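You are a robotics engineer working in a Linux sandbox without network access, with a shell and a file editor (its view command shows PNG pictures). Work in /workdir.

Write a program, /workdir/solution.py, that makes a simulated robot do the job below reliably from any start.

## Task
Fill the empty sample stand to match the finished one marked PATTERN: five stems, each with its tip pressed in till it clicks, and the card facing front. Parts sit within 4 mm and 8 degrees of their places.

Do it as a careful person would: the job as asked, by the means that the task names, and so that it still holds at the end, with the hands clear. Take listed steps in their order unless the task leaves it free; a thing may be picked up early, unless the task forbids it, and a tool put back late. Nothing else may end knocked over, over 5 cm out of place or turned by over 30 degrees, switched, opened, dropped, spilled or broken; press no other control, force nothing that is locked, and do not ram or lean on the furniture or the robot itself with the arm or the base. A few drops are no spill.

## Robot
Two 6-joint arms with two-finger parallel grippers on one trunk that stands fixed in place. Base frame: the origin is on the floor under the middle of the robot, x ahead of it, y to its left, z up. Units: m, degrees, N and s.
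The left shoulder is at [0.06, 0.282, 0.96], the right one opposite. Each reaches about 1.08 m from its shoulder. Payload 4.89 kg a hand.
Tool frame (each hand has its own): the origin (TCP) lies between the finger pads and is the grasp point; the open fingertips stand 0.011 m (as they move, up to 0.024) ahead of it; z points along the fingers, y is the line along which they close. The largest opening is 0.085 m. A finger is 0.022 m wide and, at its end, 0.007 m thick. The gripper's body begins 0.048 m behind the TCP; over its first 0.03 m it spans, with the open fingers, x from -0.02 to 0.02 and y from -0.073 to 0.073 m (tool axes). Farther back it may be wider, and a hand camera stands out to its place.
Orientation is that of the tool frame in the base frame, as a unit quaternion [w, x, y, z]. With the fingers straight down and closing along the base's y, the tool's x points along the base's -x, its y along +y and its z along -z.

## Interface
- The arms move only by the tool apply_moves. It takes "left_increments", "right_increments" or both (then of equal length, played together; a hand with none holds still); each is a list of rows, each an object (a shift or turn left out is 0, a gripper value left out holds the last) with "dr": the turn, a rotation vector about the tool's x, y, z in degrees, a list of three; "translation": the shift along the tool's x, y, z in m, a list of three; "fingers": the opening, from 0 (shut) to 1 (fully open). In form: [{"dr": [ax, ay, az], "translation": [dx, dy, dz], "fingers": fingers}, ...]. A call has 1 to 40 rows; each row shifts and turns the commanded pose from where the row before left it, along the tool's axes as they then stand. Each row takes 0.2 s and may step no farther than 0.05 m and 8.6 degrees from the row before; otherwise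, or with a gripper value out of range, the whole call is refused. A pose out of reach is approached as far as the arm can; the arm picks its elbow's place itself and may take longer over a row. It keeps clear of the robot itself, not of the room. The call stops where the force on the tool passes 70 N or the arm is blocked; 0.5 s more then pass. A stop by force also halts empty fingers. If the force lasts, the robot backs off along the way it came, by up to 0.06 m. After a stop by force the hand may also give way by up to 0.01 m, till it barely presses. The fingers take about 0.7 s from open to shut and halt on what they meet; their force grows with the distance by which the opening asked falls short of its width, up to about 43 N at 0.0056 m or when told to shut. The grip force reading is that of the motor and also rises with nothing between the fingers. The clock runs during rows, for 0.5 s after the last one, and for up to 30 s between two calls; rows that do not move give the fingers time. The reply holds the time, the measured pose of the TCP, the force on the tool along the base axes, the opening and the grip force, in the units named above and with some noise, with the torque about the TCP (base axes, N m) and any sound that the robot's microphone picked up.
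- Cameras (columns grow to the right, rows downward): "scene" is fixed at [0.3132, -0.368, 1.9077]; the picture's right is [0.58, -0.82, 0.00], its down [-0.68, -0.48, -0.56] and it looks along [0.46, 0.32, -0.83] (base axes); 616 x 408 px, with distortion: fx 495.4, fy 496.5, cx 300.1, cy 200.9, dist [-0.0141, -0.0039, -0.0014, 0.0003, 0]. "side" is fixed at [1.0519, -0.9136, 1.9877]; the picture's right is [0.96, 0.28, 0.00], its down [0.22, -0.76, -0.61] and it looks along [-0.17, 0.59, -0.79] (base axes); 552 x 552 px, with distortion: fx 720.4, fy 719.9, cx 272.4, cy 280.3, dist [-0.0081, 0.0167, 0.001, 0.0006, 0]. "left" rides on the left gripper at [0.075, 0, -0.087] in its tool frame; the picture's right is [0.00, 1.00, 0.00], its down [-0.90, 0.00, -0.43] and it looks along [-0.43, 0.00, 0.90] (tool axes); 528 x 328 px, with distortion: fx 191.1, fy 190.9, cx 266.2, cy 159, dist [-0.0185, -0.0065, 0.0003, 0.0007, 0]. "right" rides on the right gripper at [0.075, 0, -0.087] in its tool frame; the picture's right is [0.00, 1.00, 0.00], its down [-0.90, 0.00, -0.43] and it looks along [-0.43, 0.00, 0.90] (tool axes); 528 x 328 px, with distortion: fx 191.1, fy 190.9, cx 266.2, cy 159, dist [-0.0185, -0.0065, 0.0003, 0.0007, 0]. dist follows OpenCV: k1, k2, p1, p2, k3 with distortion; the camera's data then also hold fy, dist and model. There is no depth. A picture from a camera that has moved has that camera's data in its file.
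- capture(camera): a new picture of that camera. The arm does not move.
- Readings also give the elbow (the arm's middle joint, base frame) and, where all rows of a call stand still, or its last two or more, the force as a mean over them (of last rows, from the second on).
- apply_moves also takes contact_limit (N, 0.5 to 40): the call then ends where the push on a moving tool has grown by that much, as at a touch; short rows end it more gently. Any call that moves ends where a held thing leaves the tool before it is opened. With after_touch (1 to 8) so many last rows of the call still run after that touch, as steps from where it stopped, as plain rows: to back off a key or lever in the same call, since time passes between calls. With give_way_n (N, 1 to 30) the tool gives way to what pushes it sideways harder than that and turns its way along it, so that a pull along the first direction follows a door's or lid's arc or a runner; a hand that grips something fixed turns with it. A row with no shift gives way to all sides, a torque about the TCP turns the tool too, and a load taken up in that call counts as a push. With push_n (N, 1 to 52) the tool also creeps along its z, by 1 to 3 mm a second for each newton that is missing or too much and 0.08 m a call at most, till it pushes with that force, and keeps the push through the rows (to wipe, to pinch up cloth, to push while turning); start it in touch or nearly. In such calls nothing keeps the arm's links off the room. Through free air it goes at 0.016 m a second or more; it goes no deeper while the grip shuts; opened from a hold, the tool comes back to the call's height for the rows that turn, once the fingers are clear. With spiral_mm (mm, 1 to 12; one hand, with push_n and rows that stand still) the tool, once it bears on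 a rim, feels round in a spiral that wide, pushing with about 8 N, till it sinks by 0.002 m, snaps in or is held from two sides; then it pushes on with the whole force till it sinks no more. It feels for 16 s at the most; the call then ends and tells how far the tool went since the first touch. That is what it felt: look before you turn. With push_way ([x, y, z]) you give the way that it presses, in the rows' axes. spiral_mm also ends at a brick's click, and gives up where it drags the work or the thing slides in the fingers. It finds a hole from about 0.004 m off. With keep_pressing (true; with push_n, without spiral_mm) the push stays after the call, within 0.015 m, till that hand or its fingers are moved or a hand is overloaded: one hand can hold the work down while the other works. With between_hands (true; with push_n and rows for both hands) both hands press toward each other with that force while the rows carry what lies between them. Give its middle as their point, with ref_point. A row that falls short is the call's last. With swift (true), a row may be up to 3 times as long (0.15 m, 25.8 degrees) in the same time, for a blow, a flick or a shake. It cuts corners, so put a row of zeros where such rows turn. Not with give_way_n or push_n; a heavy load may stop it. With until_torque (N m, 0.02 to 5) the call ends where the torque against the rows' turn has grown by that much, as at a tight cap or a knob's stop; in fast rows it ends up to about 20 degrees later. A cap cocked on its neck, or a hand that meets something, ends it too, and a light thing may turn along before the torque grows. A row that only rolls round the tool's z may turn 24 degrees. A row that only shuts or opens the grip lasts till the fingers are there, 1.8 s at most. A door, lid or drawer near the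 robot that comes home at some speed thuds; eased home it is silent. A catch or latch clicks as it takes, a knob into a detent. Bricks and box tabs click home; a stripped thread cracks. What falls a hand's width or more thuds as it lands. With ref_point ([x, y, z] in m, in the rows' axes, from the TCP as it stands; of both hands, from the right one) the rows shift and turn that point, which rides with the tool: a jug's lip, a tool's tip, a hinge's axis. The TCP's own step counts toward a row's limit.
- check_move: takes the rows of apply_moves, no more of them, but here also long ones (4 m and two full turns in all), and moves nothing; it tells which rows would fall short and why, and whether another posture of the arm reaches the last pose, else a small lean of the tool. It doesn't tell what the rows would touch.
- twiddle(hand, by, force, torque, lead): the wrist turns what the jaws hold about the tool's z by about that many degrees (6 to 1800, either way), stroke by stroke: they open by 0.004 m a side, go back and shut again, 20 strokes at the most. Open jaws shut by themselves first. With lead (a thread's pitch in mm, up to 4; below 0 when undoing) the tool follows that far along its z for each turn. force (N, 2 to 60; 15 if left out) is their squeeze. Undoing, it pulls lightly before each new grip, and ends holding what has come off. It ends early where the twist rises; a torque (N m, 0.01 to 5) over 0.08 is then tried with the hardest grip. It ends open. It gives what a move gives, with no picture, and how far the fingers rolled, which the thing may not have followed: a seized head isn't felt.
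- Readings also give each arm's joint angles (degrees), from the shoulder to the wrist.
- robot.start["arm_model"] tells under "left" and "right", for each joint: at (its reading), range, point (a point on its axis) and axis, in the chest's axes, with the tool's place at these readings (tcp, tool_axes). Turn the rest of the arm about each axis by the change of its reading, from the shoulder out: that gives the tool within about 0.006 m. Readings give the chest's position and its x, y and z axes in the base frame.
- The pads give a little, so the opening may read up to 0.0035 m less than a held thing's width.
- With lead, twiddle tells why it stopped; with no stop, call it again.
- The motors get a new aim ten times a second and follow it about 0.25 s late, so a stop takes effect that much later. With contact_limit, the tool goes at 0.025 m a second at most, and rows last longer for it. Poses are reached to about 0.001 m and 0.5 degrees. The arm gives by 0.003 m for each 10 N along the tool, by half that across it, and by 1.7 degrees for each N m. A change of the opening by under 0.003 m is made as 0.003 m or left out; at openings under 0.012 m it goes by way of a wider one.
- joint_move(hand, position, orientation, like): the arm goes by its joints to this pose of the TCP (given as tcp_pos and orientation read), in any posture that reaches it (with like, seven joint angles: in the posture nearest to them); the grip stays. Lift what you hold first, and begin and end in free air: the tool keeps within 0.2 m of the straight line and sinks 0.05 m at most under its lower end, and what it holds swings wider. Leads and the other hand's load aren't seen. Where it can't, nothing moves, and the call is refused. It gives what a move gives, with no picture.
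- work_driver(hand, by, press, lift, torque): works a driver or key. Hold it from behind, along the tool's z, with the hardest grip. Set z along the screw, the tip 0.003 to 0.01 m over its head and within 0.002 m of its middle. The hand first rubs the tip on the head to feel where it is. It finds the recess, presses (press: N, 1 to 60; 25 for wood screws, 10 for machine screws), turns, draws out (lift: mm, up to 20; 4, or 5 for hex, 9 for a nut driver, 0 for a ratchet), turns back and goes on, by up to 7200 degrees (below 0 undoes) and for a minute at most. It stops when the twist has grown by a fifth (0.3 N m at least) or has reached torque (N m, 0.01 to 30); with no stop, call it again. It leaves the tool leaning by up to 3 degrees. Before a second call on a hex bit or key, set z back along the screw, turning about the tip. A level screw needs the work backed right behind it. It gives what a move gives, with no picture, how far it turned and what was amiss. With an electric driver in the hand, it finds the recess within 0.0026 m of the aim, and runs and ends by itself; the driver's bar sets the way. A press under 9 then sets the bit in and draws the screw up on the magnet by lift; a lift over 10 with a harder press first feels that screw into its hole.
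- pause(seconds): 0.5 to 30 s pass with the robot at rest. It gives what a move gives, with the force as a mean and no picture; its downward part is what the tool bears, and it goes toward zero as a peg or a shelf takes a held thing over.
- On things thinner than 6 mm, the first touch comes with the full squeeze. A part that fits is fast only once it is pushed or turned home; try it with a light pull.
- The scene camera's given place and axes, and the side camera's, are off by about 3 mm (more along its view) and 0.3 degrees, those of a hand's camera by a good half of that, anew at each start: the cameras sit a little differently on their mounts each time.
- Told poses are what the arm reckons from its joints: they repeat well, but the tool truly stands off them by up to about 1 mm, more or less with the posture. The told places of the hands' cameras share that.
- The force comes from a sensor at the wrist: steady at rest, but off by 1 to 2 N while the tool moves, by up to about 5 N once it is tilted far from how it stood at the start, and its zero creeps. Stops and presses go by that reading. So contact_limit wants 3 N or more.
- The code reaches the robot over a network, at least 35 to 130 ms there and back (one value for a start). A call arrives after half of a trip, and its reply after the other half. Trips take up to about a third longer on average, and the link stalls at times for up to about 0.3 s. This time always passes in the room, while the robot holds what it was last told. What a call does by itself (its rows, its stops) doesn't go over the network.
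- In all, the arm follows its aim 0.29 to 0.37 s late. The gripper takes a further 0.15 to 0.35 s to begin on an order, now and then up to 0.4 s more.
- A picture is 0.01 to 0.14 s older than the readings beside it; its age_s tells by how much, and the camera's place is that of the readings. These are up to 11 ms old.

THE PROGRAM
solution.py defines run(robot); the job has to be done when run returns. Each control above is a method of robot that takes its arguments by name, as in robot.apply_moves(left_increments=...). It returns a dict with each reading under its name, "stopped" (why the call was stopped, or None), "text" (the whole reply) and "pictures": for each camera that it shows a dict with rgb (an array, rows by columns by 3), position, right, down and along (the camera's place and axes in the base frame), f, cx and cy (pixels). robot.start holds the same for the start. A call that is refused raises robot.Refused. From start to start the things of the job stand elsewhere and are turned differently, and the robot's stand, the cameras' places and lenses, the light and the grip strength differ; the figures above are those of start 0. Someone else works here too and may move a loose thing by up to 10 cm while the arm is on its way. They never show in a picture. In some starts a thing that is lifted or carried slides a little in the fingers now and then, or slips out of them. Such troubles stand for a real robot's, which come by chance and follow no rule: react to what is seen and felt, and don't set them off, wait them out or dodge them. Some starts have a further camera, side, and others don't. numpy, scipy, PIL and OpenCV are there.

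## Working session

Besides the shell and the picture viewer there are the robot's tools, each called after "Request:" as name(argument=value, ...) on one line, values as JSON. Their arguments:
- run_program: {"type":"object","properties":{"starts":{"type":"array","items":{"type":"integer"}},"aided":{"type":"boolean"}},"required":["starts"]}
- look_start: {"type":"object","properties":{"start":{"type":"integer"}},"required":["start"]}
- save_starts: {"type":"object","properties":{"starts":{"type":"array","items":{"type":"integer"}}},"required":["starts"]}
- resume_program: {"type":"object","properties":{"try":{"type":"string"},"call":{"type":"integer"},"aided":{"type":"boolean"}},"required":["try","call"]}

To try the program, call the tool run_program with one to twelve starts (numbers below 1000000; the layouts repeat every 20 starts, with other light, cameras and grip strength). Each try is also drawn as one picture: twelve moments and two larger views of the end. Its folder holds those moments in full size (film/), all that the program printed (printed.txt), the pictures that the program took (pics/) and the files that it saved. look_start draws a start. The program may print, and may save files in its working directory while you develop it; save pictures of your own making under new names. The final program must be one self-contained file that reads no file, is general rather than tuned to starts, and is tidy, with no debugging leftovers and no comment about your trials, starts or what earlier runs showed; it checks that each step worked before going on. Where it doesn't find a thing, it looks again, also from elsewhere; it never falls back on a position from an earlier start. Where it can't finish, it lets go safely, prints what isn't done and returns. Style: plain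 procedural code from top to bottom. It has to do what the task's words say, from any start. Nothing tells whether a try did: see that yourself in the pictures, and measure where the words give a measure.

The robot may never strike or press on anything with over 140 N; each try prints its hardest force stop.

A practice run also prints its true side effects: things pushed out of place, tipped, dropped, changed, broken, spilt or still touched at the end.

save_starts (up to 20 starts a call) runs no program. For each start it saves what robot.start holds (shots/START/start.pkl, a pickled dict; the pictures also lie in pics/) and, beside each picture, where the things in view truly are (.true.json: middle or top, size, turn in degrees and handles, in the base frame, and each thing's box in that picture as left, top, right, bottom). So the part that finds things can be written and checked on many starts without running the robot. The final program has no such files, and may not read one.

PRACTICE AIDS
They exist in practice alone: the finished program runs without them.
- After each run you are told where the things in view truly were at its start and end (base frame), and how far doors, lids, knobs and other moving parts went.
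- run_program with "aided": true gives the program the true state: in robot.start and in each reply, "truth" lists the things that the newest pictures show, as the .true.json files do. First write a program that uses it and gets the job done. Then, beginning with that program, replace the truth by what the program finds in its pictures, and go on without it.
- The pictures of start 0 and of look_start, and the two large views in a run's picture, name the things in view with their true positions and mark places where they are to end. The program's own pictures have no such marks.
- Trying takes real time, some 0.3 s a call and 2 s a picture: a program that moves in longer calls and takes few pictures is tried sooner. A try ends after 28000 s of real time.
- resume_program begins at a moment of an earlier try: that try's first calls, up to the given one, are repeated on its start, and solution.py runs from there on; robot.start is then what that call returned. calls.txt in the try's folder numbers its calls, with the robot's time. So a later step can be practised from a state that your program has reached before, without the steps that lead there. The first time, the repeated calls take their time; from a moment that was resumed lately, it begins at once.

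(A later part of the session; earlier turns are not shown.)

```bash
cd /workdir; cat mk.sh; wc -l src/*; python3 ok.py 042; cat src/p1.py
```

```text
cd /workdir; cat src/p1.py src/p2.py src/p3.py src/p4.py src/p5.py src/dev.py > solution.py; python3 -c "import ast;ast.parse(open(\"solution.py\").read())"; wc -l solution.py
    19 src/c1.py
    22 src/c2.py
    32 src/c3.py
    84 src/dev.py
   333 src/p1.py
   248 src/p2.py
   521 src/p3.py
   301 src/p4.py
   705 src/p5.py
  2265 total
042_start276 ok  374 worst 1.0 tilt 1   [] pecks 12 rocks 0
042_start277 ok  402 worst 0.9 tilt 1   [] pecks 12 rocks 0
042_start278 ok  468 worst 2.7 tilt 5   [] pecks 11 rocks 0
042_start279 ok  422 worst 3.3 tilt 5   ['silicone tip slipped out of '] pecks 11 rocks 0
042_start280 ok  424 worst 1.6 tilt 1   [] pecks 15 rocks 0
042_start281 ok  450 worst 3.1 tilt 5   [] pecks 13 rocks 0
042_start282 ok  407 worst 1.4 tilt 2   [] pecks 13 rocks 0
042_start283 ok  400 worst 3.0 tilt 5   [] pecks 13 rocks 0
042_start284 ok  446 worst 4.0 tilt 5   [] pecks 11 rocks 0
042_start285 ok  482 worst 4.0 tilt 5   ['steel ball tip slipped out o', 'steel ball tip slipped out o'] pecks 18 rocks 0
"""Fill the empty sample stand to match the one marked PATTERN.

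Lengths are in metres and angles in degrees.  A pose is (position, rotation matrix) in the base
frame; a "spot" is (x, y, yaw) of a thing that stands flat on the bench, with its own x pointing
away from the robot.
"""
import functools
import itertools
from types import SimpleNamespace

import cv2
import numpy as np
from scipy.optimize import linear_sum_assignment
from scipy.spatial import cKDTree
from scipy.spatial.transform import Rotation

# ---------------------------------------------------------------- geometry

UP = np.array([0.0, 0.0, 1.0])
FINGERS_DOWN = np.diag([-1.0, 1.0, -1.0])
BENCH = 0.75
SKYLINE = 0.875


class Setback(Exception):
    """A step did not work out; the job goes on after a fresh look."""


def altered(record, **fields):
    return SimpleNamespace(**{**vars(record), **fields})


def unit(v):
    return np.asarray(v, float) / max(np.linalg.norm(v), 1e-12)


def turn(axis, degrees=1.0):
    return Rotation.from_rotvec(np.asarray(axis, float) * degrees, degrees=True).as_matrix()


def heading(degrees):
    return np.array([np.cos(np.radians(degrees)), np.sin(np.radians(degrees)), 0.0])


def bearing(v):
    return np.degrees(np.arctan2(v[1], v[0]))


def wrap(degrees):
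    return (degrees + 180.0) % 360.0 - 180.0


def swing(a, b):
    """Rotation vector of the shortest turn from direction a to direction b."""
    cross = np.cross(unit(a), unit(b))
    return unit(cross) * np.degrees(np.arctan2(np.linalg.norm(cross), unit(a) @ unit(b)))


def tool(azimuth, tilt, roll=0.0):
    """Fingers down, leaning to point along the azimuth; the camera is on the rear side."""
    return turn(UP, azimuth) @ turn([1, 0, 0], roll) @ turn([0, 1, 0], -tilt) @ FINGERS_DOWN


def on_bench(spot):
    return np.array([spot[0], spot[1], BENCH]), turn(UP, spot[2])


def carry(pose, points):
    return np.asarray(points, float) @ pose[1].T + pose[0]


def local(pose, points):
    return (np.asarray(points, float) - pose[0]) @ pose[1]


def compose(outer, inner):
    return carry(outer, inner[0]), outer[1] @ inner[1]


def inverse(pose):
    return -pose[0] @ pose[1], pose[1].T


def shifted(pose, by):
    return pose[0] + np.asarray(by, float), pose[1]


def grid(*axes):
    return np.array(list(itertools.product(*axes)), float)


def span(reach, step):
    return np.arange(-round(reach / step), round(reach / step) + 1) * step


def block(x, y, z):
    """Corners of a box given in mm."""
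    return grid(x, y, z) / 1000


def lathe(*profile, at=(0, 0)):
    """Points of a convex round body from (height, radius) pairs in mm."""
    return np.array([[at[0] + r * np.cos(a), at[1] + r * np.sin(a), h] for h, r in profile
                     for a in np.arange(24) * np.pi / 12]) / 1000


# ---------------------------------------------------------------- reach and clearance

SIDE = {"left": 1, "right": -1}
OTHER = {"left": "right", "right": "left"}
SHOULDER = {hand: np.array([0.06, side * 0.42, 0.96]) for hand, side in SIDE.items()}
JOINT_LOW = np.array([-165, -90, 14, -60, 20, -170])
JOINT_HIGH = np.array([165, 105, 160, 268, 160, 170])
FULL_OPENING = 0.085
EMPTY = 0.0008


def wrist_and_pan(hand, pose):
    """The centre of the wrist, and the heading of the plane in which the arm bends."""
    wrist = pose[0] - 0.242 * pose[1][:, 2]
    away = wrist - SHOULDER[hand]
    return wrist, bearing(away) + SIDE[hand] * np.degrees(np.arcsin(0.134 / max(np.hypot(*away[:2]), 0.2)))


def posture(hand, pose):
    """Joint angles and the centres of the wrist's housings, or None if out of reach."""
    side, axes, (wrist, pan) = SIDE[hand], pose[1], wrist_and_pan(hand, pose)
    away = wrist - SHOULDER[hand]
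    if np.hypot(*away[:2]) < 0.2:
        return None
    ahead, across = heading(pan), heading(pan + 90)
    link = unit(np.cross(axes[:, 2], across))
    out, high = (away - 0.1 * link) @ ahead, (away - 0.1 * link)[2]
    bend = (out ** 2 + high ** 2 - 0.425 ** 2 - 0.392 ** 2) / (2 * 0.425 * 0.392)
    if abs(bend) >= 1:
        return None
    elbow = np.arccos(bend)
    lift = np.arctan2(out, high) - np.arctan2(0.392 * np.sin(elbow), 0.425 + 0.392 * bend)
    level = np.cross(across, link)
    joints = np.degrees([
        -side * np.radians(pan), lift, elbow, lift + elbow - np.arctan2(-link[2], link @ ahead),
        np.pi / 2 + np.arctan2(side * np.cross(level, axes[:, 2]) @ link, level @ axes[:, 2]),
        np.arctan2(side * np.cross(link, axes[:, 0]) @ axes[:, 2], -link @ axes[:, 0])])
    if (joints < JOINT_LOW).any() or (joints > JOINT_HIGH).any():
        return None
    housing = wrist - 0.1 * link
    return joints, np.array([wrist, housing, housing + side * 0.134 * across])


def within_reach(hand, pose):
    """The pose, drawn in toward the shoulder as far as it takes to reach it."""
    inward = unit((SHOULDER[hand] - pose[0]) * [1, 1, 0])
    nearer = (shifted(pose, back * inward) for back in np.arange(0, 0.25, 0.005))
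    return next((trial for trial in nearer if posture(hand, trial)), pose)


def finger_end(opening):
    """How far the fingertips stand ahead of the TCP."""
    return np.sqrt(0.0571 ** 2 - (opening / 2 - 0.0052) ** 2) - 0.0329


def hand_sections(opening):
    """The gripper as lofts of (z, x from, x to, half width) in mm."""
    end, half = finger_end(opening) * 1000, opening * 500
    return [[(end, -11, 11, half + 8), (end - 5, -11, 11, half + 13), (end - 22, -11, 11, half + 15),
             (end - 25, -17, 17, half + 22), (end - 44, -19, 19, half + 34),
             (-65, -20, 20, 66 + 0.3 * half), (-80, -36, 36, 60), (-95, -39, 39, 42),
             (-200, -42, 42, 42)],
            [(-79, -58, -30, 26), (-121, -58, -30, 26)],
            [(-79, 40, 104, 15), (-113, 40, 104, 15)]]


@functools.lru_cache(None)
def hand_points(opening):
    """Points on the gripper's surface, in the tool frame."""
    points = []
    for loft in hand_sections(opening):
        for a, b in zip(loft, loft[1:]):
            for z, x0, x1, y in np.linspace(a, b, int((a[0] - b[0]) / 10) + 2):
                xs = np.linspace(x0, x1, int((x1 - x0) / 9) + 2)
                ys = np.linspace(-y, y, int(y / 4.5) + 2)
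                points += [block(xs, (-y, y), [z]), block((x0, x1), ys, [z])]
    return np.vstack(points)


def prism(spot, x, y, height):
    """An obstacle on the bench: a box given in mm in the frame of a spot."""
    centre = carry(on_bench(spot), [sum(x) / 2000, sum(y) / 2000, 0])
    return [centre[0], centre[1], *heading(spot[2])[:2], (x[1] - x[0]) / 2000, (y[1] - y[0]) / 2000,
            BENCH + height / 1000]


def distance(points, prisms):
    """Distance from each point to the nearest obstacle; negative inside one."""
    x, y, cos, sin, half_x, half_y, top = np.array(prisms).T
    dx, dy = points[:, :1] - x, points[:, 1:2] - y
    gaps = np.array([abs(dx * cos + dy * sin) - half_x, abs(dy * cos - dx * sin) - half_y,
                     points[:, 2:] - top])
    return (np.linalg.norm(np.maximum(gaps, 0), axis=0) + np.minimum(gaps.max(0), 0)).min(1)


def clearance(hand, pose, shape, prisms, headroom=0.03):
    """Least gap between the hand and the obstacles; -1 if the pose, or that much above it, is out of reach."""
    arm = posture(hand, pose)
    if arm is None or posture(hand, shifted(pose, headroom * UP)) is None:
        return -1.0
    points = carry(pose, shape)
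    return min(distance(points, prisms).min(), points[shape[:, 2] < -0.04, 2].min() - BENCH,
               distance(arm[1], prisms).min() - 0.07, arm[1][:, 2].min() - BENCH - 0.07)


# ---------------------------------------------------------------- motion

def measured(cell, hand):
    w, x, y, z = cell.reading[hand + "_orientation"]
    return np.array(cell.reading[hand + "_tcp_pos"]), Rotation.from_quat([x, y, z, w]).as_matrix()


def opening(cell, hand):
    return float(np.clip(cell.reading[hand + "_opening"], 0, FULL_OPENING))


def load(cell, hand):
    return cell.reading[hand + "_ft_force"][2]


def lean_and_azimuth(axes):
    lean = swing(-UP, axes[:, 2])
    return lean, bearing((turn(lean, -1) @ axes @ FINGERS_DOWN)[:, 0])


def poses_between(hand, start, goal, step):
    """A straight path on which the wrist rolls the way that keeps it inside its range."""
    (lean0, azimuth0), (lean1, azimuth1) = lean_and_azimuth(start[1]), lean_and_azimuth(goal[1])
    pan0, pan1 = wrist_and_pan(hand, start)[1], wrist_and_pan(hand, goal)[1]
    twist = wrap(azimuth1 - pan1) - wrap(azimuth0 - pan0) + pan1 - pan0
    first, last = posture(hand, start), posture(hand, goal)
    if first and last:
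        change = last[0] - first[0]
        twist += 360 * round((SIDE[hand] * (change[5] - change[0]) - twist) / 360)
    count = int(np.ceil(max(np.linalg.norm(goal[0] - start[0]) / step - 1e-3,
                            (np.linalg.norm(lean1 - lean0) + abs(twist)) / 8 - 1e-3, 1)))
    return [(start[0] + (goal[0] - start[0]) * t,
             turn(lean0 + (lean1 - lean0) * t) @ tool(azimuth0 + twist * t, 0))
            for t in np.arange(1, count + 1) / count]


def move(cell, hand, *goals, step=0.03, fingers=None, rest=1, touch=None):
    """Go through the poses in straight lines.  Returns True if a touch ended the move.

    The robot takes rows to 0.1 mm and 0.01 degrees, so the commanded pose is tracked with rows
    that are rounded likewise."""
    path = [cell.aim[hand]]
    for goal in goals:
        path += poses_between(hand, path[-1], goal, step)
    path = path[1:] + [path[-1]] * rest
    options = {"contact_limit": touch} if touch else {}
    for first in range(0, len(path), 40):
        rows = []
        for position, axes in path[first:first + 40]:
            here, facing = cell.aim[hand]
            shift = np.round((position - here) @ facing, 4)
            spin = np.round(Rotation.from_matrix(facing.T @ axes).as_rotvec(degrees=True), 2)
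            cell.aim[hand] = here + facing @ shift, facing @ turn(spin)
            rows.append({"translation": shift.tolist(), "dr": spin.tolist()})
        if fingers is not None:
            rows[0]["fingers"] = min(fingers / FULL_OPENING, 1.0)
        cell.reading = cell.robot.apply_moves(**{hand + "_increments": rows}, **options)
        cell.clicked |= "snap" in str(cell.reading.get("heard"))
        stopped = cell.reading["stopped"]
        if stopped:
            cell.aim[hand] = measured(cell, hand)
        if cell.held and opening(cell, cell.held.hand) < EMPTY:
            name, cell.held = cell.held.name, None
            raise Setback(f"the {name} slipped out of the fingers")
        if stopped and touch:
            return True
        if stopped:
            raise Setback(f"the {hand} hand's move was cut short: {stopped}")
    return False


def set_fingers(cell, hand, width):
    move(cell, hand, fingers=width)
    return opening(cell, hand)


def path_through(hand, *corners):
    return [within_reach(hand, pose) for a, b in zip(corners, corners[1:]) for pose in poses_between(hand, a, b, 0.03)]


def lowered(hand, path, shape, prisms, most):
    """A level path, brought down toward the bench as far as the obstacles allow, by "most" at its two ends."""
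    def clear(pose):
        return carry(pose, shape)[:, 2].min() > BENCH + 0.029 and clearance(hand, pose, shape, prisms, 0) > 0.015

    drops = np.zeros(len(path))
    for index, pose in enumerate(path):
        while clear(shifted(pose, -(drops[index] + 0.008) * UP)):
            drops[index] += 0.008
    drops[[0, -1]] = np.minimum(drops[[0, -1]], most)
    along = np.cumsum([0] + [np.linalg.norm(b[0] - a[0]) for a, b in zip(path, path[1:])])
    drops = (drops + np.maximum(abs(along[:, None] - along) - 0.03, 0)).min(1)
    return [shifted(pose, -drop * UP) for pose, drop in zip(path, drops)]


def travel(cell, hand, goal, fingers=None, aside=(0, 0, 0), prisms=None):
    """Rise clear of everything on the bench, cross over, and come straight down.  Tells if the goal was reached.

    The crossing goes by way of a point that lies "aside" from the goal.  If obstacles are given it is
    as low as they allow, so that a part that slips has not far to fall."""
    start, shape = cell.aim[hand], hand_points(0.012)
    if cell.held and cell.held.hand == hand:
        shape = np.vstack([shape, carry(cell.held.grip, np.vstack(SHAPES[cell.held.name]))])
    level = SKYLINE + max(-(shape @ axes[2]).min() for _, axes in [start, *poses_between(hand, start, goal, 1)])
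    rises = [max(level - pose[0][2], 0) for pose in (start, goal)]
    up, over = shifted(start, rises[0] * UP), shifted(goal, rises[1] * UP)
    crossing = [within_reach(hand, up), *path_through(hand, up, *[shifted(over, aside)] * any(aside), over)]
    if prisms:
        crossing = lowered(hand, crossing, shape, prisms, rises)
    if prisms: note("level", [round((carry(pose, shape)[:, 2].min() - BENCH) * 1000) for pose in crossing])
    path = path_through(hand, start, crossing[0])[:-1] + crossing + path_through(hand, crossing[-1], goal)
    move(cell, hand, *path, step=0.045, fingers=fingers)
    error = measured(cell, hand)[0] - cell.aim[hand][0]
    cell.aim[hand] = shifted(cell.aim[hand], error if np.linalg.norm(error) > 0.002 else error / 2)
    return np.linalg.norm(cell.aim[hand][0] - goal[0]) < 0.01


def park(cell, hand):
    goal = np.array([0.45, SIDE[hand] * 0.5, 1.0]), tool(0, 0)
    if np.linalg.norm(cell.aim[hand][0] - goal[0]) > 0.01:
        travel(cell, hand, goal)
```

```bash
cd /workdir; cat src/p2.py; cat src/dev.py
```

```text
# ---------------------------------------------------------------- pictures

def picture(cell, hand, raw):
    """A hand camera's picture, with its hand's pose and with colours relative to the bench's."""
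    place, mount = cell.mounts[hand]
    axes = np.array([raw["right"], raw["down"], raw["along"]], float)
    facing = axes.T @ mount
    pose = np.array(raw["position"], float) - facing @ place, facing
    pic = SimpleNamespace(hand=hand, raw=raw, axes=axes, pose=pose, image=raw["rgb"].astype(np.float32),
                          eye=carry(pose, place + cell.lens_shift[hand]))
    pic.mask = open_view(pic, finger_bodies(pose, opening(cell, hand)), 1)
    points = grid(np.arange(*cell.area[:2], 0.005), np.arange(*cell.area[2:], 0.005), [BENCH])
    pixels = project(pic, points[ground(cell, points) == BENCH])
    bare = pic.mask * open_view(pic, [body for name in cell.spots for body in bodies_of(cell, name, cell.spots[name])])
    colours = sample(pic.image, pixels)[sample(bare, pixels) > 0.99]
    if len(colours) > 100:
        ranked = colours[np.argsort(colours.sum(1))]
        cell.white[hand] = ranked[int(0.55 * len(ranked)):int(0.8 * len(ranked))].mean(0)
    pic.image /= cell.white[hand]
    return pic


def take(cell, hand):
    return picture(cell, hand, cell.robot.capture(camera=hand)["pictures"][hand])


def pads(end, width, half=11, thick=8):
    return [block((-half, half), (s * width * 500, s * (width * 500 + thick)),
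                  (end * 1000 - 37.5, end * 1000)) for s in (-1, 1)]


def finger_bodies(pose, width):
    """Convex bodies that cover the two fingers."""
    end, half = finger_end(width) * 1000, width * 500
    bodies = pads(end / 1000, width, 10.3)
    for s in (-1, 1):
        bodies.append(block((-11, 10), (s * (half + 7), s * (half + 15)), (end - 50, end - 12)))
        bodies.append(np.vstack([block((-17, 17), (s * (half + 4), s * (half + 23)), [end - 30]),
                                 block((-19, 14), (s * 3, s * 72), [-62])]))
    bodies.append(block((-20, 14), (-45, 45), (-62, -48)))
    return [carry(pose, body) for body in bodies]


def flatten(pic, points):
    seen = (points - pic.eye) @ pic.axes.T
    return seen[..., :2] / np.maximum(seen[..., 2:], 1e-3)


def project(pic, points):
    x, y = np.moveaxis(np.clip(flatten(pic, points), -2.5, 2.5), -1, 0)
    k1, k2, p1, p2, k3 = pic.raw["dist"]
    r2 = x * x + y * y
    gain = 1 + np.minimum(r2, 3) * (k1 + np.minimum(r2, 3) * (k2 + np.minimum(r2, 3) * k3))
    return np.stack([pic.raw["f"] * (x * gain + 2 * p1 * x * y + p2 * (r2 + 2 * x * x)) + pic.raw["cx"],
                     pic.raw["fy"] * (y * gain + p1 * (r2 + 2 * y * y) + 2 * p2 * x * y) + pic.raw["cy"]],
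                    -1) - 0.5


def sample(image, pixels):
    """Bilinear look-up; zero outside the picture."""
    flat = np.asarray(pixels, np.float32).reshape(-1, 2)
    padded = np.pad(flat, ((0, -len(flat) % 1024 + 1024), (0, 0))).reshape(-1, 1024, 2)
    values = cv2.remap(image, padded[..., 0], padded[..., 1], cv2.INTER_LINEAR)
    return values.reshape(-1, *image.shape[2:])[:len(flat)].reshape(pixels.shape[:-1] + image.shape[2:])


def blur(image, sigma):
    return cv2.GaussianBlur(image, (0, 0), sigma)


def open_view(pic, bodies, margin=2):
    """Mask of the pixels that the bodies don't cover."""
    mask = np.ones(pic.image.shape[:2], np.uint8)
    for body in bodies:
        if ((body - pic.eye) @ pic.axes[2]).min() > 0.005:
            cv2.fillConvexPoly(mask, cv2.convexHull(np.round(project(pic, body)).astype(np.int32)), 0)
    size = np.ones((2 * margin + 1,) * 2, np.uint8)
    return cv2.erode(mask, size, borderValue=0).astype(np.float32)


def gain_between(pic, earlier):
    return np.median((pic.image + 0.05) / (earlier.image + 0.05), axis=(0, 1))


def changes(view, empty):
    """The view with only what has come into it since the empty picture was taken."""
    return altered(view, image=view.image - gain_between(view, empty) * empty.image, backdrop=empty.image)


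def close_up(pic, point):
    """The part of a picture round a point, as an ideal camera that looks straight there would see it.

    Its "grain" holds the doubled direction of the edge at each pixel, and the mask; "glints" marks round
    highlights, "dots" whatever is small and much brighter than its surroundings."""
    along = unit(point - pic.eye)
    right = unit(np.cross(pic.axes[1], along))
    axes, focal = np.array([right, np.cross(along, right), along]), 1.25 * pic.raw["f"]
    columns, rows = np.meshgrid(np.arange(200) - 99.5, np.arange(200) - 99.5)
    pixels = project(pic, pic.eye + np.dstack([columns / focal, rows / focal, np.ones_like(rows)]) @ axes)
    image, mask = sample(pic.image, pixels), sample(pic.mask, pixels)
    down, across = np.gradient(blur(image, 1), axis=(0, 1))
    grain = ((across + 1j * down) ** 2).sum(-1) / ((across ** 2 + down ** 2).sum(-1) + 0.015 ** 2)
    (yy, xy), (_, xx) = map(np.gradient, np.gradient(blur(image.mean(-1), 2.0)))
    glints = np.tanh(np.maximum(-(xx + yy) / 2 - np.hypot((xx - yy) / 2, xy), 0) / 0.014)
    dots = np.tanh(cv2.morphologyEx(image.mean(-1), cv2.MORPH_TOPHAT, np.ones((9, 9))) / 0.3) * mask
    return SimpleNamespace(eye=pic.eye, axes=axes, raw=dict(f=focal, fy=focal, cx=100, cy=100, dist=[0] * 5),
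                           image=image, mask=mask, glints=blur(cv2.dilate(glints, np.ones((5, 5))), 1), dots=dots,
                           grain=np.float32(np.dstack([grain.real, grain.imag, mask])))


def nearness(pic, points):
    """A weight that favours the pictures taken from close by."""
    return (0.3 / np.linalg.norm(points - pic.eye, axis=-1)) ** 4


def likeness(colours, wanted, shade=0.35, tint=0.12):
    """1 where the colours are the wanted one, falling to 0; shading counts less than hue."""
    def split(c):
        level = np.mean(c, -1, keepdims=True)
        return np.log(level[..., 0] + 0.12), (c - level) / (level + 0.15)

    (level, hue), (level0, hue0) = split(colours), split(np.array(wanted))
    slack = tint + 0.25 * np.linalg.norm(hue0, axis=-1)
    return np.exp(-0.5 * ((level - level0) ** 2 / shade ** 2 + ((hue - hue0) ** 2).sum(-1) / slack ** 2))


# ---------------------------------------------------------------- fitting models to edges

def outline(pic, bodies):
    """Points along the silhouettes of convex bodies, as weights on the bodies' stacked corners.

    Returns the two corner indices and the fraction for each point, and its normal in the picture.
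    Points that another body covers are left out."""
    corners = np.vstack(bodies)
    flat = flatten(pic, corners) * pic.raw["f"]
    firsts = np.cumsum([0] + [len(body) for body in bodies])
    hulls = [a + cv2.convexHull(flat[a:b].astype(np.float32), returnPoints=False)[:, 0]
             for a, b in zip(firsts, firsts[1:])]
    found = []
    for hull in hulls:
        after = np.roll(hull, -1)
        run = np.r_[0, np.cumsum(np.linalg.norm(flat[after] - flat[hull], axis=1))]
        count = int(np.clip(run[-1] / 1.5, 8, 300))
        along = (np.arange(count) + 0.5) * run[-1] / count
        i = np.clip(np.searchsorted(run, along) - 1, 0, len(hull) - 1)
        a, b, part = hull[i], after[i], (along - run[i]) / (run[i + 1] - run[i] + 1e-12)
        at = flat[a] + (flat[b] - flat[a]) * part[:, None]
        keep = np.ones(count, bool)
        for other in hulls:
            if other is not hull:
                edge = flat[np.roll(other, -1)] - flat[other]
                out = edge[:, ::-1] * [1, -1] / (np.linalg.norm(edge, axis=1, keepdims=True) + 1e-12)
                keep &= ((at[:, None] - flat[other]) * out).sum(-1).max(1) > 0.7
        found.append((a[keep], b[keep], part[keep]))
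    a, b, part = (np.concatenate(column) for column in zip(*found))
    edge = flat[b] - flat[a]
    return a, b, part[:, None], edge[:, ::-1] * [1, -1] / (np.linalg.norm(edge, axis=1)[:, None] + 1e-12)


def edge_offsets(pic, pixels, normals, reach):
    """Distance in pixels along each normal to the strongest near edge, and its strength."""
    steps = np.arange(-reach - 1, reach + 1.01, 0.5)
    line = pixels[:, None] + steps[:, None] * normals[:, None]
    tangent = (normals[:, ::-1] * [1, -1])[:, None]
    profile = sum(sample(pic.image, line + k * tangent) for k in (-0.8, 0, 0.8)) / 3
    slope = np.linalg.norm(profile[:, 2:] - profile[:, :-2], axis=-1)
    peak = (slope[:, 1:-1] >= slope[:, 2:]) & (slope[:, 1:-1] >= slope[:, :-2])
    best = np.argmax(peak * slope[:, 1:-1] * np.exp(-0.85 * (steps[2:-2] / reach) ** 2), 1)
    rows = np.arange(len(slope))
    before, at, after = (slope[rows, best + k] for k in range(3))
    finer = 0.25 * np.clip((before - after) / np.minimum(before - 2 * at + after, -1e-6), -1, 1)
    return steps[2:-2][best] + finer, at * peak[rows, best]


def fit(pics, model, guess, spread, reaches=(3, 2, 1.5, 1.5), contrast=0.1):
    """Adjust the numbers of model(numbers, pic) -> bodies till the outlines lie on edges.

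    Returns the numbers and the share of the visible outline that has an edge under it."""
    guess, spread = np.array(guess, float), np.array(spread, float)
    numbers = guess
    for reach in reaches:
        slopes, offsets, weights = [], [], []
        for pic in pics:
            a, b, part, normals = outline(pic, model(numbers, pic))
            pixels = []
            for trial in [numbers, *(numbers + np.diag(spread) / 100)]:
                corners = np.vstack(model(trial, pic))
                pixels.append(project(pic, corners[a] * (1 - part) + corners[b] * part))
            seen = sample(pic.mask, pixels[0]) > 0.99
            offset, strength = edge_offsets(pic, pixels[0], normals, reach)
            slopes.append(100 * ((np.array(pixels[1:]) - pixels[0]) * normals).sum(-1).T[seen])
            offsets.append(offset[seen])
            weights.append(np.minimum(strength[seen] / contrast, 1) ** 2)
        slopes, offsets, weights = np.vstack(slopes), np.concatenate(offsets), np.concatenate(weights)
        if len(offsets) < 8:
            return guess, 0.0
        step = np.zeros(len(guess))
        for scale in (reach, reach / 2, reach / 3, max(reach / 4, 0.4)):
            trust = weights / (1 + ((offsets - slopes @ step) / scale) ** 2) ** 2
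            step = np.linalg.solve(slopes.T @ (slopes * trust[:, None]) + np.eye(len(guess)) / 2,
                                   slopes.T @ (trust * offsets) + (guess - numbers) / spread / 2)
        numbers = numbers + step * spread
    return numbers, float(np.mean(weights * (abs(offsets - slopes @ step) < 0.7)))


def edge_scores(pics, bodies, shifts, contrast=0.1):
    """For each shift of the bodies, how well their outlines meet edges (0 to 1)."""
    total, count = np.zeros(len(shifts)), np.zeros(len(shifts))
    corners = np.vstack(bodies)
    for pic in pics:
        a, b, part, normals = outline(pic, bodies)
        pixels = project(pic, corners[a] * (1 - part) + corners[b] * part + shifts[:, None])
        smooth = blur(pic.image, 0.7)
        step = sample(smooth, pixels + 0.7 * normals) - sample(smooth, pixels - 0.7 * normals)
        seen = sample(pic.mask, pixels) > 0.99
        total += (np.tanh(np.linalg.norm(step, axis=-1) / (2 * contrast)) * seen).sum(1)
        count += seen.sum(1)
    return total / np.maximum(count, 0.5 * count.max() + 10)


def agreement(views, bodies, shifts):
    """For each shift of the bodies, how well their outlines follow the grain of the close-ups (-1 to 1)."""
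    total, count = np.zeros(len(shifts)), np.zeros(len(shifts))
    corners = np.vstack(bodies)
    for view in views:
        a, b, part, normals = outline(view, bodies)
        pixels = project(view, corners[a] * (1 - part) + corners[b] * part + shifts[:, None])
        (cos, sin, seen), (x, y) = np.moveaxis(sample(view.grain, pixels), -1, 0), normals.T
        total += (seen * (cos * (x * x - y * y) + sin * 2 * x * y)).sum(1)
        count += seen.sum(1)
    return total / np.maximum(count, 0.5 * count.max() + 10)


def calibrate(cell, hand, pics):
    """Find the camera's true place on the hand from the open fingers in its pictures."""
    bare = [altered(pic, mask=open_view(pic, finger_bodies(pic.pose, FULL_OPENING)[2:], 1)) for pic in pics]
    shape = pads(0.0099, FULL_OPENING, 9.1)
    steps = span(0.005, 0.001)
    shifts = grid(steps, steps, 2 * steps) @ cell.mounts[hand][1]
    scores = sum(edge_scores([pic], [carry(pic.pose, pad) for pad in shape], -shifts @ pic.pose[1].T, 0.25)
                 for pic in bare)
    shift, _ = fit(bare, lambda n, pic: [carry(pic.pose, pad - n) for pad in shape],
                   shifts[scores.argmax()], [0.003] * 3, contrast=0.2)
    cell.lens_shift[hand] = cell.lens_shift[hand] + shift
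    for pic in pics:
        pic.eye = pic.eye + pic.pose[1] @ shift




# ================= development wrapper
import sys,pickle,time,traceback
NOTES=[]; SKETCH=[]
def _f(x):
    if isinstance(x,(float,np.floating)): return '%.3f'%x if abs(x)<1 else '%.1f'%x
    if isinstance(x,(list,tuple,np.ndarray)): return '['+' '.join(_f(v) for v in x)+']'
    return str(x)
def note(*a): NOTES.append('%d '%(len(REC.log)-1)+' '.join(_f(x) for x in a))
_note=note
def note(*a):
    _note(*a)
    if a[0]=='SETBACK' and sum('SETBACK' in n for n in NOTES)>=SETBACKS: raise Enough
def draw(tag,pics,model,at): pass
LIMIT=1100; SETBACKS=12; DROP=0; CARDDROP=0
def slim(d):
    if not isinstance(d,dict): return d
    return {**d,'text':d.get('text','')[-300:],'pictures':{c:{k:v for k,v in p.items() if k!='rgb'} for c,p in (d.get('pictures') or {}).items()}}
class Enough(BaseException): pass
class Rec:
    Refused=None
    def __init__(s,r):
        s.r=r; s.Refused=r.Refused; s.log=[]; s.truth={}; s.held=None; s.dropped=[]; s.rng=np.random.default_rng(int(r.start["pictures"]["left"]["rgb"].sum())); s.start=s.strip(r.start); s.log.append(('start',{},r.start))
    def strip(s,d):
        t=d.get('truth')
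        if t:
            for x in (t.get('things') if isinstance(t,dict) else t): s.truth[x['name']]=x
        return {k:v for k,v in d.items() if k!='truth'}
    def call(s,n,k):
        if type(s.r).__name__=='Fake' or n!='apply_moves' or not(DROP or CARDDROP): return getattr(s.r,n)(**k)
        held=sys._getframe(2).f_locals['cell'].held; key=[a for a in k if a.endswith('increments')][0]
        if held is not s.held:
            s.held=held; s.wait=-1
            if held and s.rng.random()<(CARDDROP if held.name=='card' else DROP)*0.5**s.dropped.count(held.name): s.wait=s.rng.choice([1,3,4,4,4,4,4,5,6,7])
        if held and key.startswith(held.hand) and len(k)==1 and not any('fingers' in r for r in k[key]):
            s.wait-=1
            if s.wait==-1:
                s.dropped.append(held.name); note('INJECT',held.name); m=s.rng.integers(1,len(k[key])+1)
                d=s.r.apply_moves(**{key:k[key][:m]+[{'fingers':0.3}]+[{}]*(2 if m<36 else 0)} if m<40 else {key:[{'fingers':0.3}]})
                d=s.r.apply_moves(**{key:[{'fingers':0},{}]}); return {**d,'stopped':'injected'}
        return s.r.apply_moves(**k)
    def __getattr__(s,n):
        def f(**k):
            if len(s.log)>LIMIT: raise Enough
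            try: d=s.call(n,k)
            except s.Refused as e:
                s.log.append((n,k,str(e))); raise
            s.log.append((n,k,d))
            if d.get('heard') and d['heard']!='snap': note('HEARD',d['heard'])
            return s.strip(d)
        return f
WALL=0; WALLED=[]; _put=put
def put(cell):
    name,hand=cell.held.name,cell.held.hand
    if not WALL or name=='card' or name in WALLED or REC.rng.random()>(WALL if name in TIPS else 0): return _put(cell)
    WALLED.append(name); rng=REC.rng; st=on_bench(cell.spots['stand']); prisms=obstacles(cell); grip=cell.held.grip
    thing=carry(grip,np.vstack(SHAPES[name])); shape=np.vstack([hand_points(0.012),thing])
    for k in range(400):
        point=carry(st,[-0.035-RODS[name].length/2-0.008-k/8000,rng.uniform(-.1,.1),0]); az=rng.uniform(-180,180)
        axis=tool(az,0)@grip[1][:,2]; axes=turn(swing(axis,direction(bearing(axis),RODS[name].lie)))@tool(az,0)
        if name in TIPS: axes=tool(cell.spots['stand'][2],rng.uniform(0,50),rng.choice([-1,1])*rng.uniform(25,45)) if k%2 else tool(az,0); axis=axes@grip[1][:,2]
        middle=axes@(thing.min(0)+thing.max(0))/2; pose=point-np.r_[middle[:2],(shape@axes[2]).min()],axes
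        if abs(np.sin(np.radians(bearing(axis)-cell.spots['stand'][2])))>0.5 and axis[2]<0.9 and min(clearance(hand,pose,hand_points(0.03),prisms),distance(carry(pose,thing),prisms).min())>0.006: break
    else: return _put(cell)
    park(cell,OTHER[hand]); travel(cell,hand,shifted(pose,0.03*UP),prisms=prisms); feel_down(cell,hand,0.028); release(cell); rise(cell,hand,0.03)
    if not travel(cell,hand,(point+0.1*UP,tool(cell.spots['stand'][2],0)),0.008): raise Setback('WALL no reach')
    take(cell,hand)
    t=[v for k,v in REC.truth.items() if k.split()[0]==name.split()[0] and ('sample' in k or name in TIPS) and name!='flocked tip' or k=='large '+name][0]; c=local(st,t['centre'])
    a=(carry(st,[c[0]-0.032,c[1]+rng.uniform(-.008,.008),0.0262]),tool(cell.spots['stand'][2],0))
    if clearance(hand,a,hand_points(0.008),prisms)>0.002:
        travel(cell,hand,a); b=local(st,a[0]); b[0]=-0.035-0.011-2*RODS[name].radii.max()-0.001
        move(cell,hand,(carry(st,b),a[1]),step=0.003,touch=3); move(cell,hand,shifted(cell.aim[hand],-0.004*st[1][:,0])); rise(cell,hand,0.03)
    raise Setback('WALL '+name)
_run=run
def run(robot):
    global REC
    REC=Rec(robot); t=time.time(); c=time.process_time()
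    try: _run(REC)
    except Enough: pass
    except Exception: note(traceback.format_exc()); raise
    finally:
        note('END real',time.time()-t,'cpu',time.process_time()-c,'sim',[d['time_s'] for n,k,d in REC.log if isinstance(d,dict) and 'time_s' in d][-1])
        if type(robot).__name__!='Fake': pickle.dump([(n,k,slim(d)) for n,k,d in REC.log],open('log.pkl','wb')); open('notes.txt','w').write('\n'.join(NOTES)+'\n')
```

```bash
cd /workdir; sed -n 1,270p src/p3.py
```

```text
# ---------------------------------------------------------------- the things on the bench
# Colours are relative to the bench's top; sizes are in mm.

BLACK, YELLOW, MAROON = (0.22, 0.22, 0.22), (1.0, 0.82, 0.25), (0.6, 0.28, 0.38)
CREAM, GREY, WHITE = (1.09, 1.08, 0.98), (0.72, 0.74, 0.76), (0.85, 0.83, 0.77)
PINK, BLUE, GOLD, GREEN = (0.8, 0.47, 0.53), (0.22, 0.37, 0.58), (0.68, 0.52, 0.2), (0.26, 0.48, 0.3)
RED, BROWN, BRASS = (0.62, 0.16, 0.15), (0.4, 0.26, 0.18), (0.53, 0.43, 0.19)
STEEL, FLOCK, SOOT = (0.5, 0.51, 0.51), (0.72, 0.72, 0.69), (0.11, 0.11, 0.11)


def rod(grip, lie, *pieces):
    """A round part made of pieces (colour, (height, radius), ...), measured from its foot.

    grip is the height at which it is held, lie the angle of its axis when it lies on its side."""
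    rings = np.array([(h / 1000, np.interp(h, *np.transpose(profile)) / 1000, *colour)
                      for colour, *profile in pieces
                      for h in np.arange(profile[0][0] + 0.75, profile[-1][0], 1.5)])
    heights, radii = rings[:, 0], rings[:, 1]
    return SimpleNamespace(bodies=[lathe(*profile) for _, *profile in pieces], heights=heights, radii=radii,
                           colours=rings[:, 2:], length=pieces[-1][-1][0] / 1000, grip=grip / 1000, lie=lie,
                           rest=max(radii * np.sin(np.radians(lie)) - heights * np.cos(np.radians(lie))))


SHANK = (WHITE, (0, 1.0), (0.8, 1.5), (6, 1.5))
STEMS = {name + " stem": rod(44, 92, (colour, (0, 9), (19, 9)), (colour, (19, 3.2), (54, 3.2)))
         for name, colour in dict(pink=PINK, white=WHITE, blue=BLUE, gold=GOLD, green=GREEN).items()}
TIPS = {
    "lip brush": rod(16, 87, SHANK, (BRASS, (6, 3.5), (19, 3.7)),
                     (BROWN, (19, 3.7), (23, 4.5), (27, 4.2), (31, 2.8), (36, 0.4))),
    "mascara brush": rod(18, 94, SHANK, (SOOT, (6, 3), (11, 3)), (SOOT, (11, 4.5), (36, 3))),
    "silicone tip": rod(14, 104, SHANK, (RED, (6, 3), (9, 5.2), (12, 6), (17, 5.7), (24, 3.4), (31, 0.5))),
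    "flocked tip": rod(20, 91, SHANK, (FLOCK, (6, 3), (18, 4.8), (22, 4.8), (27, 3.8), (31, 2), (32, 0.8))),
    "steel ball tip": rod(20, 77, SHANK, (STEEL, (6, 3), (14, 3)),
                          (STEEL, *[(20 - 6 * np.cos(a), 6 * np.sin(a)) for a in np.linspace(0.1, 3.1, 12)])),
}
RODS = {**STEMS, **TIPS}

SOCKETS = block([-14], np.arange(2, -3, -1) * 42, [8])
STEM_HOLES = block([0], np.arange(2, -3, -1) * 46, [7])
TIP_HOLES = block([-35], np.arange(2, -3, -1) * 42, [8])
TIP_SEAT, PROUD = 0.048 * UP, 0.004 * UP
STAND_SLOT, BOARD_SLOT = np.array([0.022, 0, 0.019]), np.array([0.04, 0, 0.014])

CARD = block((-1, -0.9), span(95, 9.5), (0, 88))
LEANING_CARD = np.vstack([CARD, block((-5, 6), (-96, 96), [89])])
SHAPES = {"card": [CARD], **{name: part.bodies for name, part in RODS.items()}}
LABEL = block((-72, -36), (-60, 60), [0])
MAT = (0.93, 0.93, 0.93)
STAND_BOXES = [((-35, 35), (-110, 110), 19.5), ((14, 30), (-101.5, 101.5), 31)]
BOXES = {"pattern": STAND_BOXES, "stand": STAND_BOXES, "stem board": [((-25, 25), (-115, 115), 12)],
         "tip board": [((-55, 55), (-110, 110), 14), ((32, 48), (-101.5, 101.5), 30)]}


def rim(x, y, z):
    """Points round the front and the ends of a rectangle."""
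    return np.vstack([block([-x], span(y, 4), [z]), block(span(x, 4), (-y, y), [z])])


# Each look is a list of (colours, tint tolerance, weight, points of one height).
VIVID = [PINK, BLUE, GOLD, GREEN]
CARD_BAND = [MAROON, (0.58, 0.44, 0.49), (0.78, 0.6, 0.66)]
CARD_FACE = [(0.7, 0.62, 0.65), (1.0, 0.91, 0.93)]
LOOKS = {
    "pattern": [([BLACK], 0.12, 1, block(span(28, 4), span(104, 4), [19])),
                ([YELLOW], 0.12, 2, block(span(8, 4) - 53, span(32, 4), [0])),
                ([BLACK], 0.12, -1, rim(45, 122, 10))],
    "stand": [([BLACK], 0.12, 1, block(span(32, 4), span(108, 4), [12])),
              ([BLACK], 0.12, -1, rim(46, 122, 0))],
    "tip board": [(CARD_BAND, 0.02, 1, block(span(4, 4) + 40, span(92, 4), [93])),
                  (CARD_BAND, 0.02, -1, block(span(4, 4) + 40, (-114, -110, -106, 106, 110, 114), [93])),
                  (CARD_FACE, 0.012, 1, block([40], span(92, 4), [45])),
                  (CARD_FACE, 0.012, -1, block(span(8, 4) + 16, span(92, 4), [14])),
                  ([GREY], 0.02, 0.5, block(span(40, 4) - 10, span(104, 4), [14])),
                  ([GREY], 0.02, -0.5, rim(68, 126, 0))],
    "stem board": [([CREAM], 0.015, 1, block((-21, -17, 17, 21), span(112, 4), [12])),
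                   ([CREAM], 0.015, -1, rim(36, 126, 6)),
                   (VIVID, 0.05, 1, block(span(4, 4), np.add.outer(span(92, 46), span(4, 4)).ravel(), [22])),
                   (VIVID, 0.05, -1, block((-18, 0, 18), span(92, 46)[1:] - 23, [22]))],
}


# ---------------------------------------------------------------- finding the stands and boards

def best_spot(pics, look, taken, near, reach):
    """The spot whose colours best match a look, near a point and off the spots already taken."""
    xs, ys = near[0] + span(min(reach, 0.3) + 0.15, 0.004), near[1] + span(reach + 0.15, 0.004)
    maps = []
    for colours, tint, _, points in look:
        cells = grid(xs, ys, [BENCH + points[0, 2]]).reshape(len(xs), len(ys), 3)
        total, seen = 0.0, 1e-3
        for pic in pics:
            pixels = project(pic, cells)
            weight = (sample(pic.mask, pixels) > 0.99) * nearness(pic, cells)
            image = sample(blur(pic.image, 0.7), pixels)
            total = total + weight * np.max([likeness(image, c, tint=tint) for c in colours], 0)
            seen = seen + weight
        maps.append(np.float32(total / seen))
    centres = grid(xs, ys, [0])
    free = (abs(centres[:, :2] - near[:2]) < [min(reach, 0.3), reach]).all(1)
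    for spot in taken:
        free &= distance(centres, [prism(spot, (-55, 55), (-150, 150), 0)]) > 0
    best = (-np.inf, None)
    for yaw in span(45, 3):
        score = 0
        for (_, _, weight, points), likely in zip(look, maps):
            kernel = np.zeros((81, 81), np.float32)
            cells = np.round(points @ turn(UP, yaw).T / 0.004).astype(int) + 40
            np.add.at(kernel, (cells[:, 0], cells[:, 1]), weight / len(points))
            score = score + cv2.filter2D(likely, -1, kernel, borderType=cv2.BORDER_CONSTANT).ravel() * free
        best = max(best, (score.max(), (*centres[score.argmax(), :2], yaw)))
    return np.array(best[1]), best[0]


def card_pose(name, spot):
    """The pose of a card that stands in the slot of that stand or board."""
    pose = on_bench(spot)
    return carry(pose, BOARD_SLOT if name == "tip board" else STAND_SLOT), pose[1]


def bodies_of(cell, name, spot):
    """The boxes that a stand or board is made of, and its card if it has one."""
    cards = [carry(card_pose(name, spot), CARD)] if name in ("pattern", cell.card_in) else []
    return [carry(on_bench(spot), block(x, y, (0, top))) for x, y, top in BOXES[name]] + cards


def fit_spot(cell, pics, name, guess, reach=0.008):
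    """Fit a stand or board to the edges near a guess.  Returns its spot and the fit's support."""
    shifts = grid(span(reach, 0.001), span(reach, 0.001), [0])
    yaws = span(4, 1)
    scores = [edge_scores(pics, bodies_of(cell, name, guess + [0, 0, yaw]), shifts) for yaw in yaws]
    i, j = np.unravel_index(np.argmax(scores), np.shape(scores))
    return fit(pics, lambda spot, _: bodies_of(cell, name, spot), guess + shifts[j] + [0, 0, yaws[i]],
               (0.002, 0.002, 1.5), reaches=(2, 1.5, 1.5))


# ---------------------------------------------------------------- finding stems and tips

def rod_bodies(name, foot, axis):
    return [carry((foot, turn(swing(UP, axis))), body) for body in RODS[name].bodies]


def place(foot, axis=UP, score=1.0, nest=None):
    """Where a stem or tip is; nest is the number of the hole in which it stands, if any."""
    return SimpleNamespace(foot=foot, axis=axis, score=score, nest=nest)


def middle_of(name, found):
    return found.foot + found.axis * RODS[name].length / 2


def lean_of(found):
    return np.degrees(np.arccos(np.clip(found.axis[2], -1, 1)))


def direction(headings, leans):
    headings, leans = np.radians(np.broadcast_arrays(headings, leans))
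    return np.stack([np.cos(headings) * np.sin(leans), np.sin(headings) * np.sin(leans), np.cos(leans)], -1)


def match(pics, name, feet, axes, above=0.0):
    """How well a stem or tip shows at each of the places: its own colours, standing out all round.

    Only what is more than "above" from its foot counts."""
    part, axes = RODS[name], np.broadcast_to(axes, feet.shape)[:, None]
    heights, radii = np.r_[part.heights, -0.003, part.length + 0.003], np.r_[part.radii, 0.003, 0.003]
    centres = feet[:, None] + heights[:, None] * axes
    total, weights = np.zeros((2, len(feet), len(part.radii)))
    for pic in pics:
        if not sample(pic.mask, project(pic, centres[::5, ::4])).any():
            continue
        sideways = np.cross(axes, centres - pic.eye)
        far, wide = np.linalg.norm(centres - pic.eye, axis=-1), np.linalg.norm(sideways, axis=-1) + 1e-9
        middle = project(pic, centres)
        across = project(pic, centres + sideways * (radii / wide)[..., None]) - middle
        beyond = across * (1 + 1.8 / (np.linalg.norm(across, axis=-1, keepdims=True) + 1e-9))
        inside = sample(pic.image, np.array([middle + 0.45 * across, middle - 0.45 * across]))
        outside = sample(pic.image, np.array([middle + beyond, middle - beyond]))
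        ridge = np.sqrt(np.maximum(((outside - inside).prod(0)).sum(-1), 0))[:, :-2]
        body, ends = inside.mean(0)[:, :-2], inside.mean(0)[:, -2:]
        lit = 1 + 0.35 * np.maximum(np.cross(axes, sideways)[:, :-2, 2:] / wide[:, :-2, None], 0)
        shown = likeness(body, lit * part.colours, tint=0.07) * np.tanh(ridge / 0.15)
        apart = np.linalg.norm(ends - np.average(body, 1, part.radii)[:, None], axis=-1).mean(1)
        shown *= 0.5 + 0.5 * np.minimum(apart / (ridge.mean(1) + 0.02), 1)[:, None]
        seen = sample(pic.mask, np.array([middle + beyond, middle, middle - beyond])).min(0) > 0.99
        weight = (seen * (wide / far) ** 2 * (0.25 / far) ** 3)[:, :-2]
        total, weights = total + shown * weight, weights + weight
    shares = np.sqrt(part.radii) * (part.heights > above)
    covered = np.minimum(weights / 0.15, 1) * shares
    return (covered * total / (weights + 1e-9)).sum(1) / np.maximum(covered.sum(1), 0.75 * shares.sum())


def cover_scores(view, name, pose, shifts):
    """For each shift of a stem or tip, the square mm of change that it covers, less those where it would show."""
    part, axis = RODS[name], pose[1][:, 2]
    across = np.multiply.outer(np.outer((-0.6, 0, 0.6), part.radii), unit(np.cross(axis, pose[0] - view.eye)))
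    pixels = project(view, pose[0] + part.heights[:, None] * axis + across + shifts[:, None, None])
    changed = np.tanh((np.linalg.norm(sample(view.image, pixels), axis=-1) / 0.1) ** 2)
    missing = (1 - changed) * (1 - likeness(sample(view.backdrop, pixels), 0.8 * part.colours, 0.4, 0.05))
    return (sample(view.mask, pixels) * (changed - missing) * np.minimum(part.radii, 0.003) * 1000).sum((1, 2))


def standing_score(pics, name, foot, above=0.0):
    steps = span(0.003, 0.0015)
    return match(pics, name, foot + grid(steps, steps, [0]), UP, above).max()


def assign(pics, names, feet):
    """Give each of the parts its own one of the places where they may stand: {name: (index, score)}."""
    table = np.array([[standing_score(pics, name, foot) for foot in feet] for name in names])
    return {list(names)[i]: (j, table[i, j]) for i, j in zip(*linear_sum_assignment(-table))}


def holes(cell, name, points):
    return carry(on_bench(cell.spots[name]), points)


def nests(cell, name):
    """Where such a part can stand: in the five holes of its board, then at the five places of the stand.

    A tip stands proud of its seat till it has been pressed."""
    if name in STEMS:
        return np.vstack([holes(cell, "stem board", STEM_HOLES), holes(cell, "stand", SOCKETS)])
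    seats = holes(cell, "stand", SOCKETS) + TIP_SEAT + PROUD * (name not in cell.pressed)
    return np.vstack([holes(cell, "tip board", TIP_HOLES), seats])


def in_nest(cell, pics, name, nest):
    foot = nests(cell, name)[nest]
    return place(foot, UP, standing_score(pics, name, foot, 0.022 * (name in STEMS and nest > 4)), nest)


def ground(cell, points):
    """Height of the bench, board or stand under each point."""
    levels = np.full(len(points), BENCH)
    for name, spot in cell.spots.items():
        inside = distance(points * [1, 1, 0], [prism(spot, *BOXES[name][0])]) < 0
        levels[inside] = BENCH + BOXES[name][0][2] / 1000
    return levels


def level_under(cell, point):
    return ground(cell, point[None])[0]


def ground_grid(cell, xs, ys):
    points = grid(xs, ys, [0])
    return points + np.outer(ground(cell, points), UP)


def lying(name, points, headings):
    """Feet and axes of a part that lies flat with its middle over these points of the ground."""
    part, axes = RODS[name], direction(headings, RODS[name].lie)
    return points + part.rest * UP - axes * [1, 1, 0] * part.length / 2, axes


def probe(image, spots):
    """Look up pixels that are given as complex numbers."""
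    return sample(image, np.ascontiguousarray(spots, np.complex64).view(np.float32).reshape(*spots.shape, 2))


def edge_across(view, spots, normals):
    """How clearly an edge with these normals shows at the spots, and whether the spots are in sight."""
    grain, doubled = probe(view.grain, spots), normals * normals
    return grain[..., 0] * doubled.real + grain[..., 1] * doubled.imag, grain[..., 2]


def glance(views, name, feet, axes):
    """A quick score for many places of a part: edges along its sides and at its ends, its colours between.

    The steel ball shows best by its glint, the mascara brush on a black stand by its white shank."""
```

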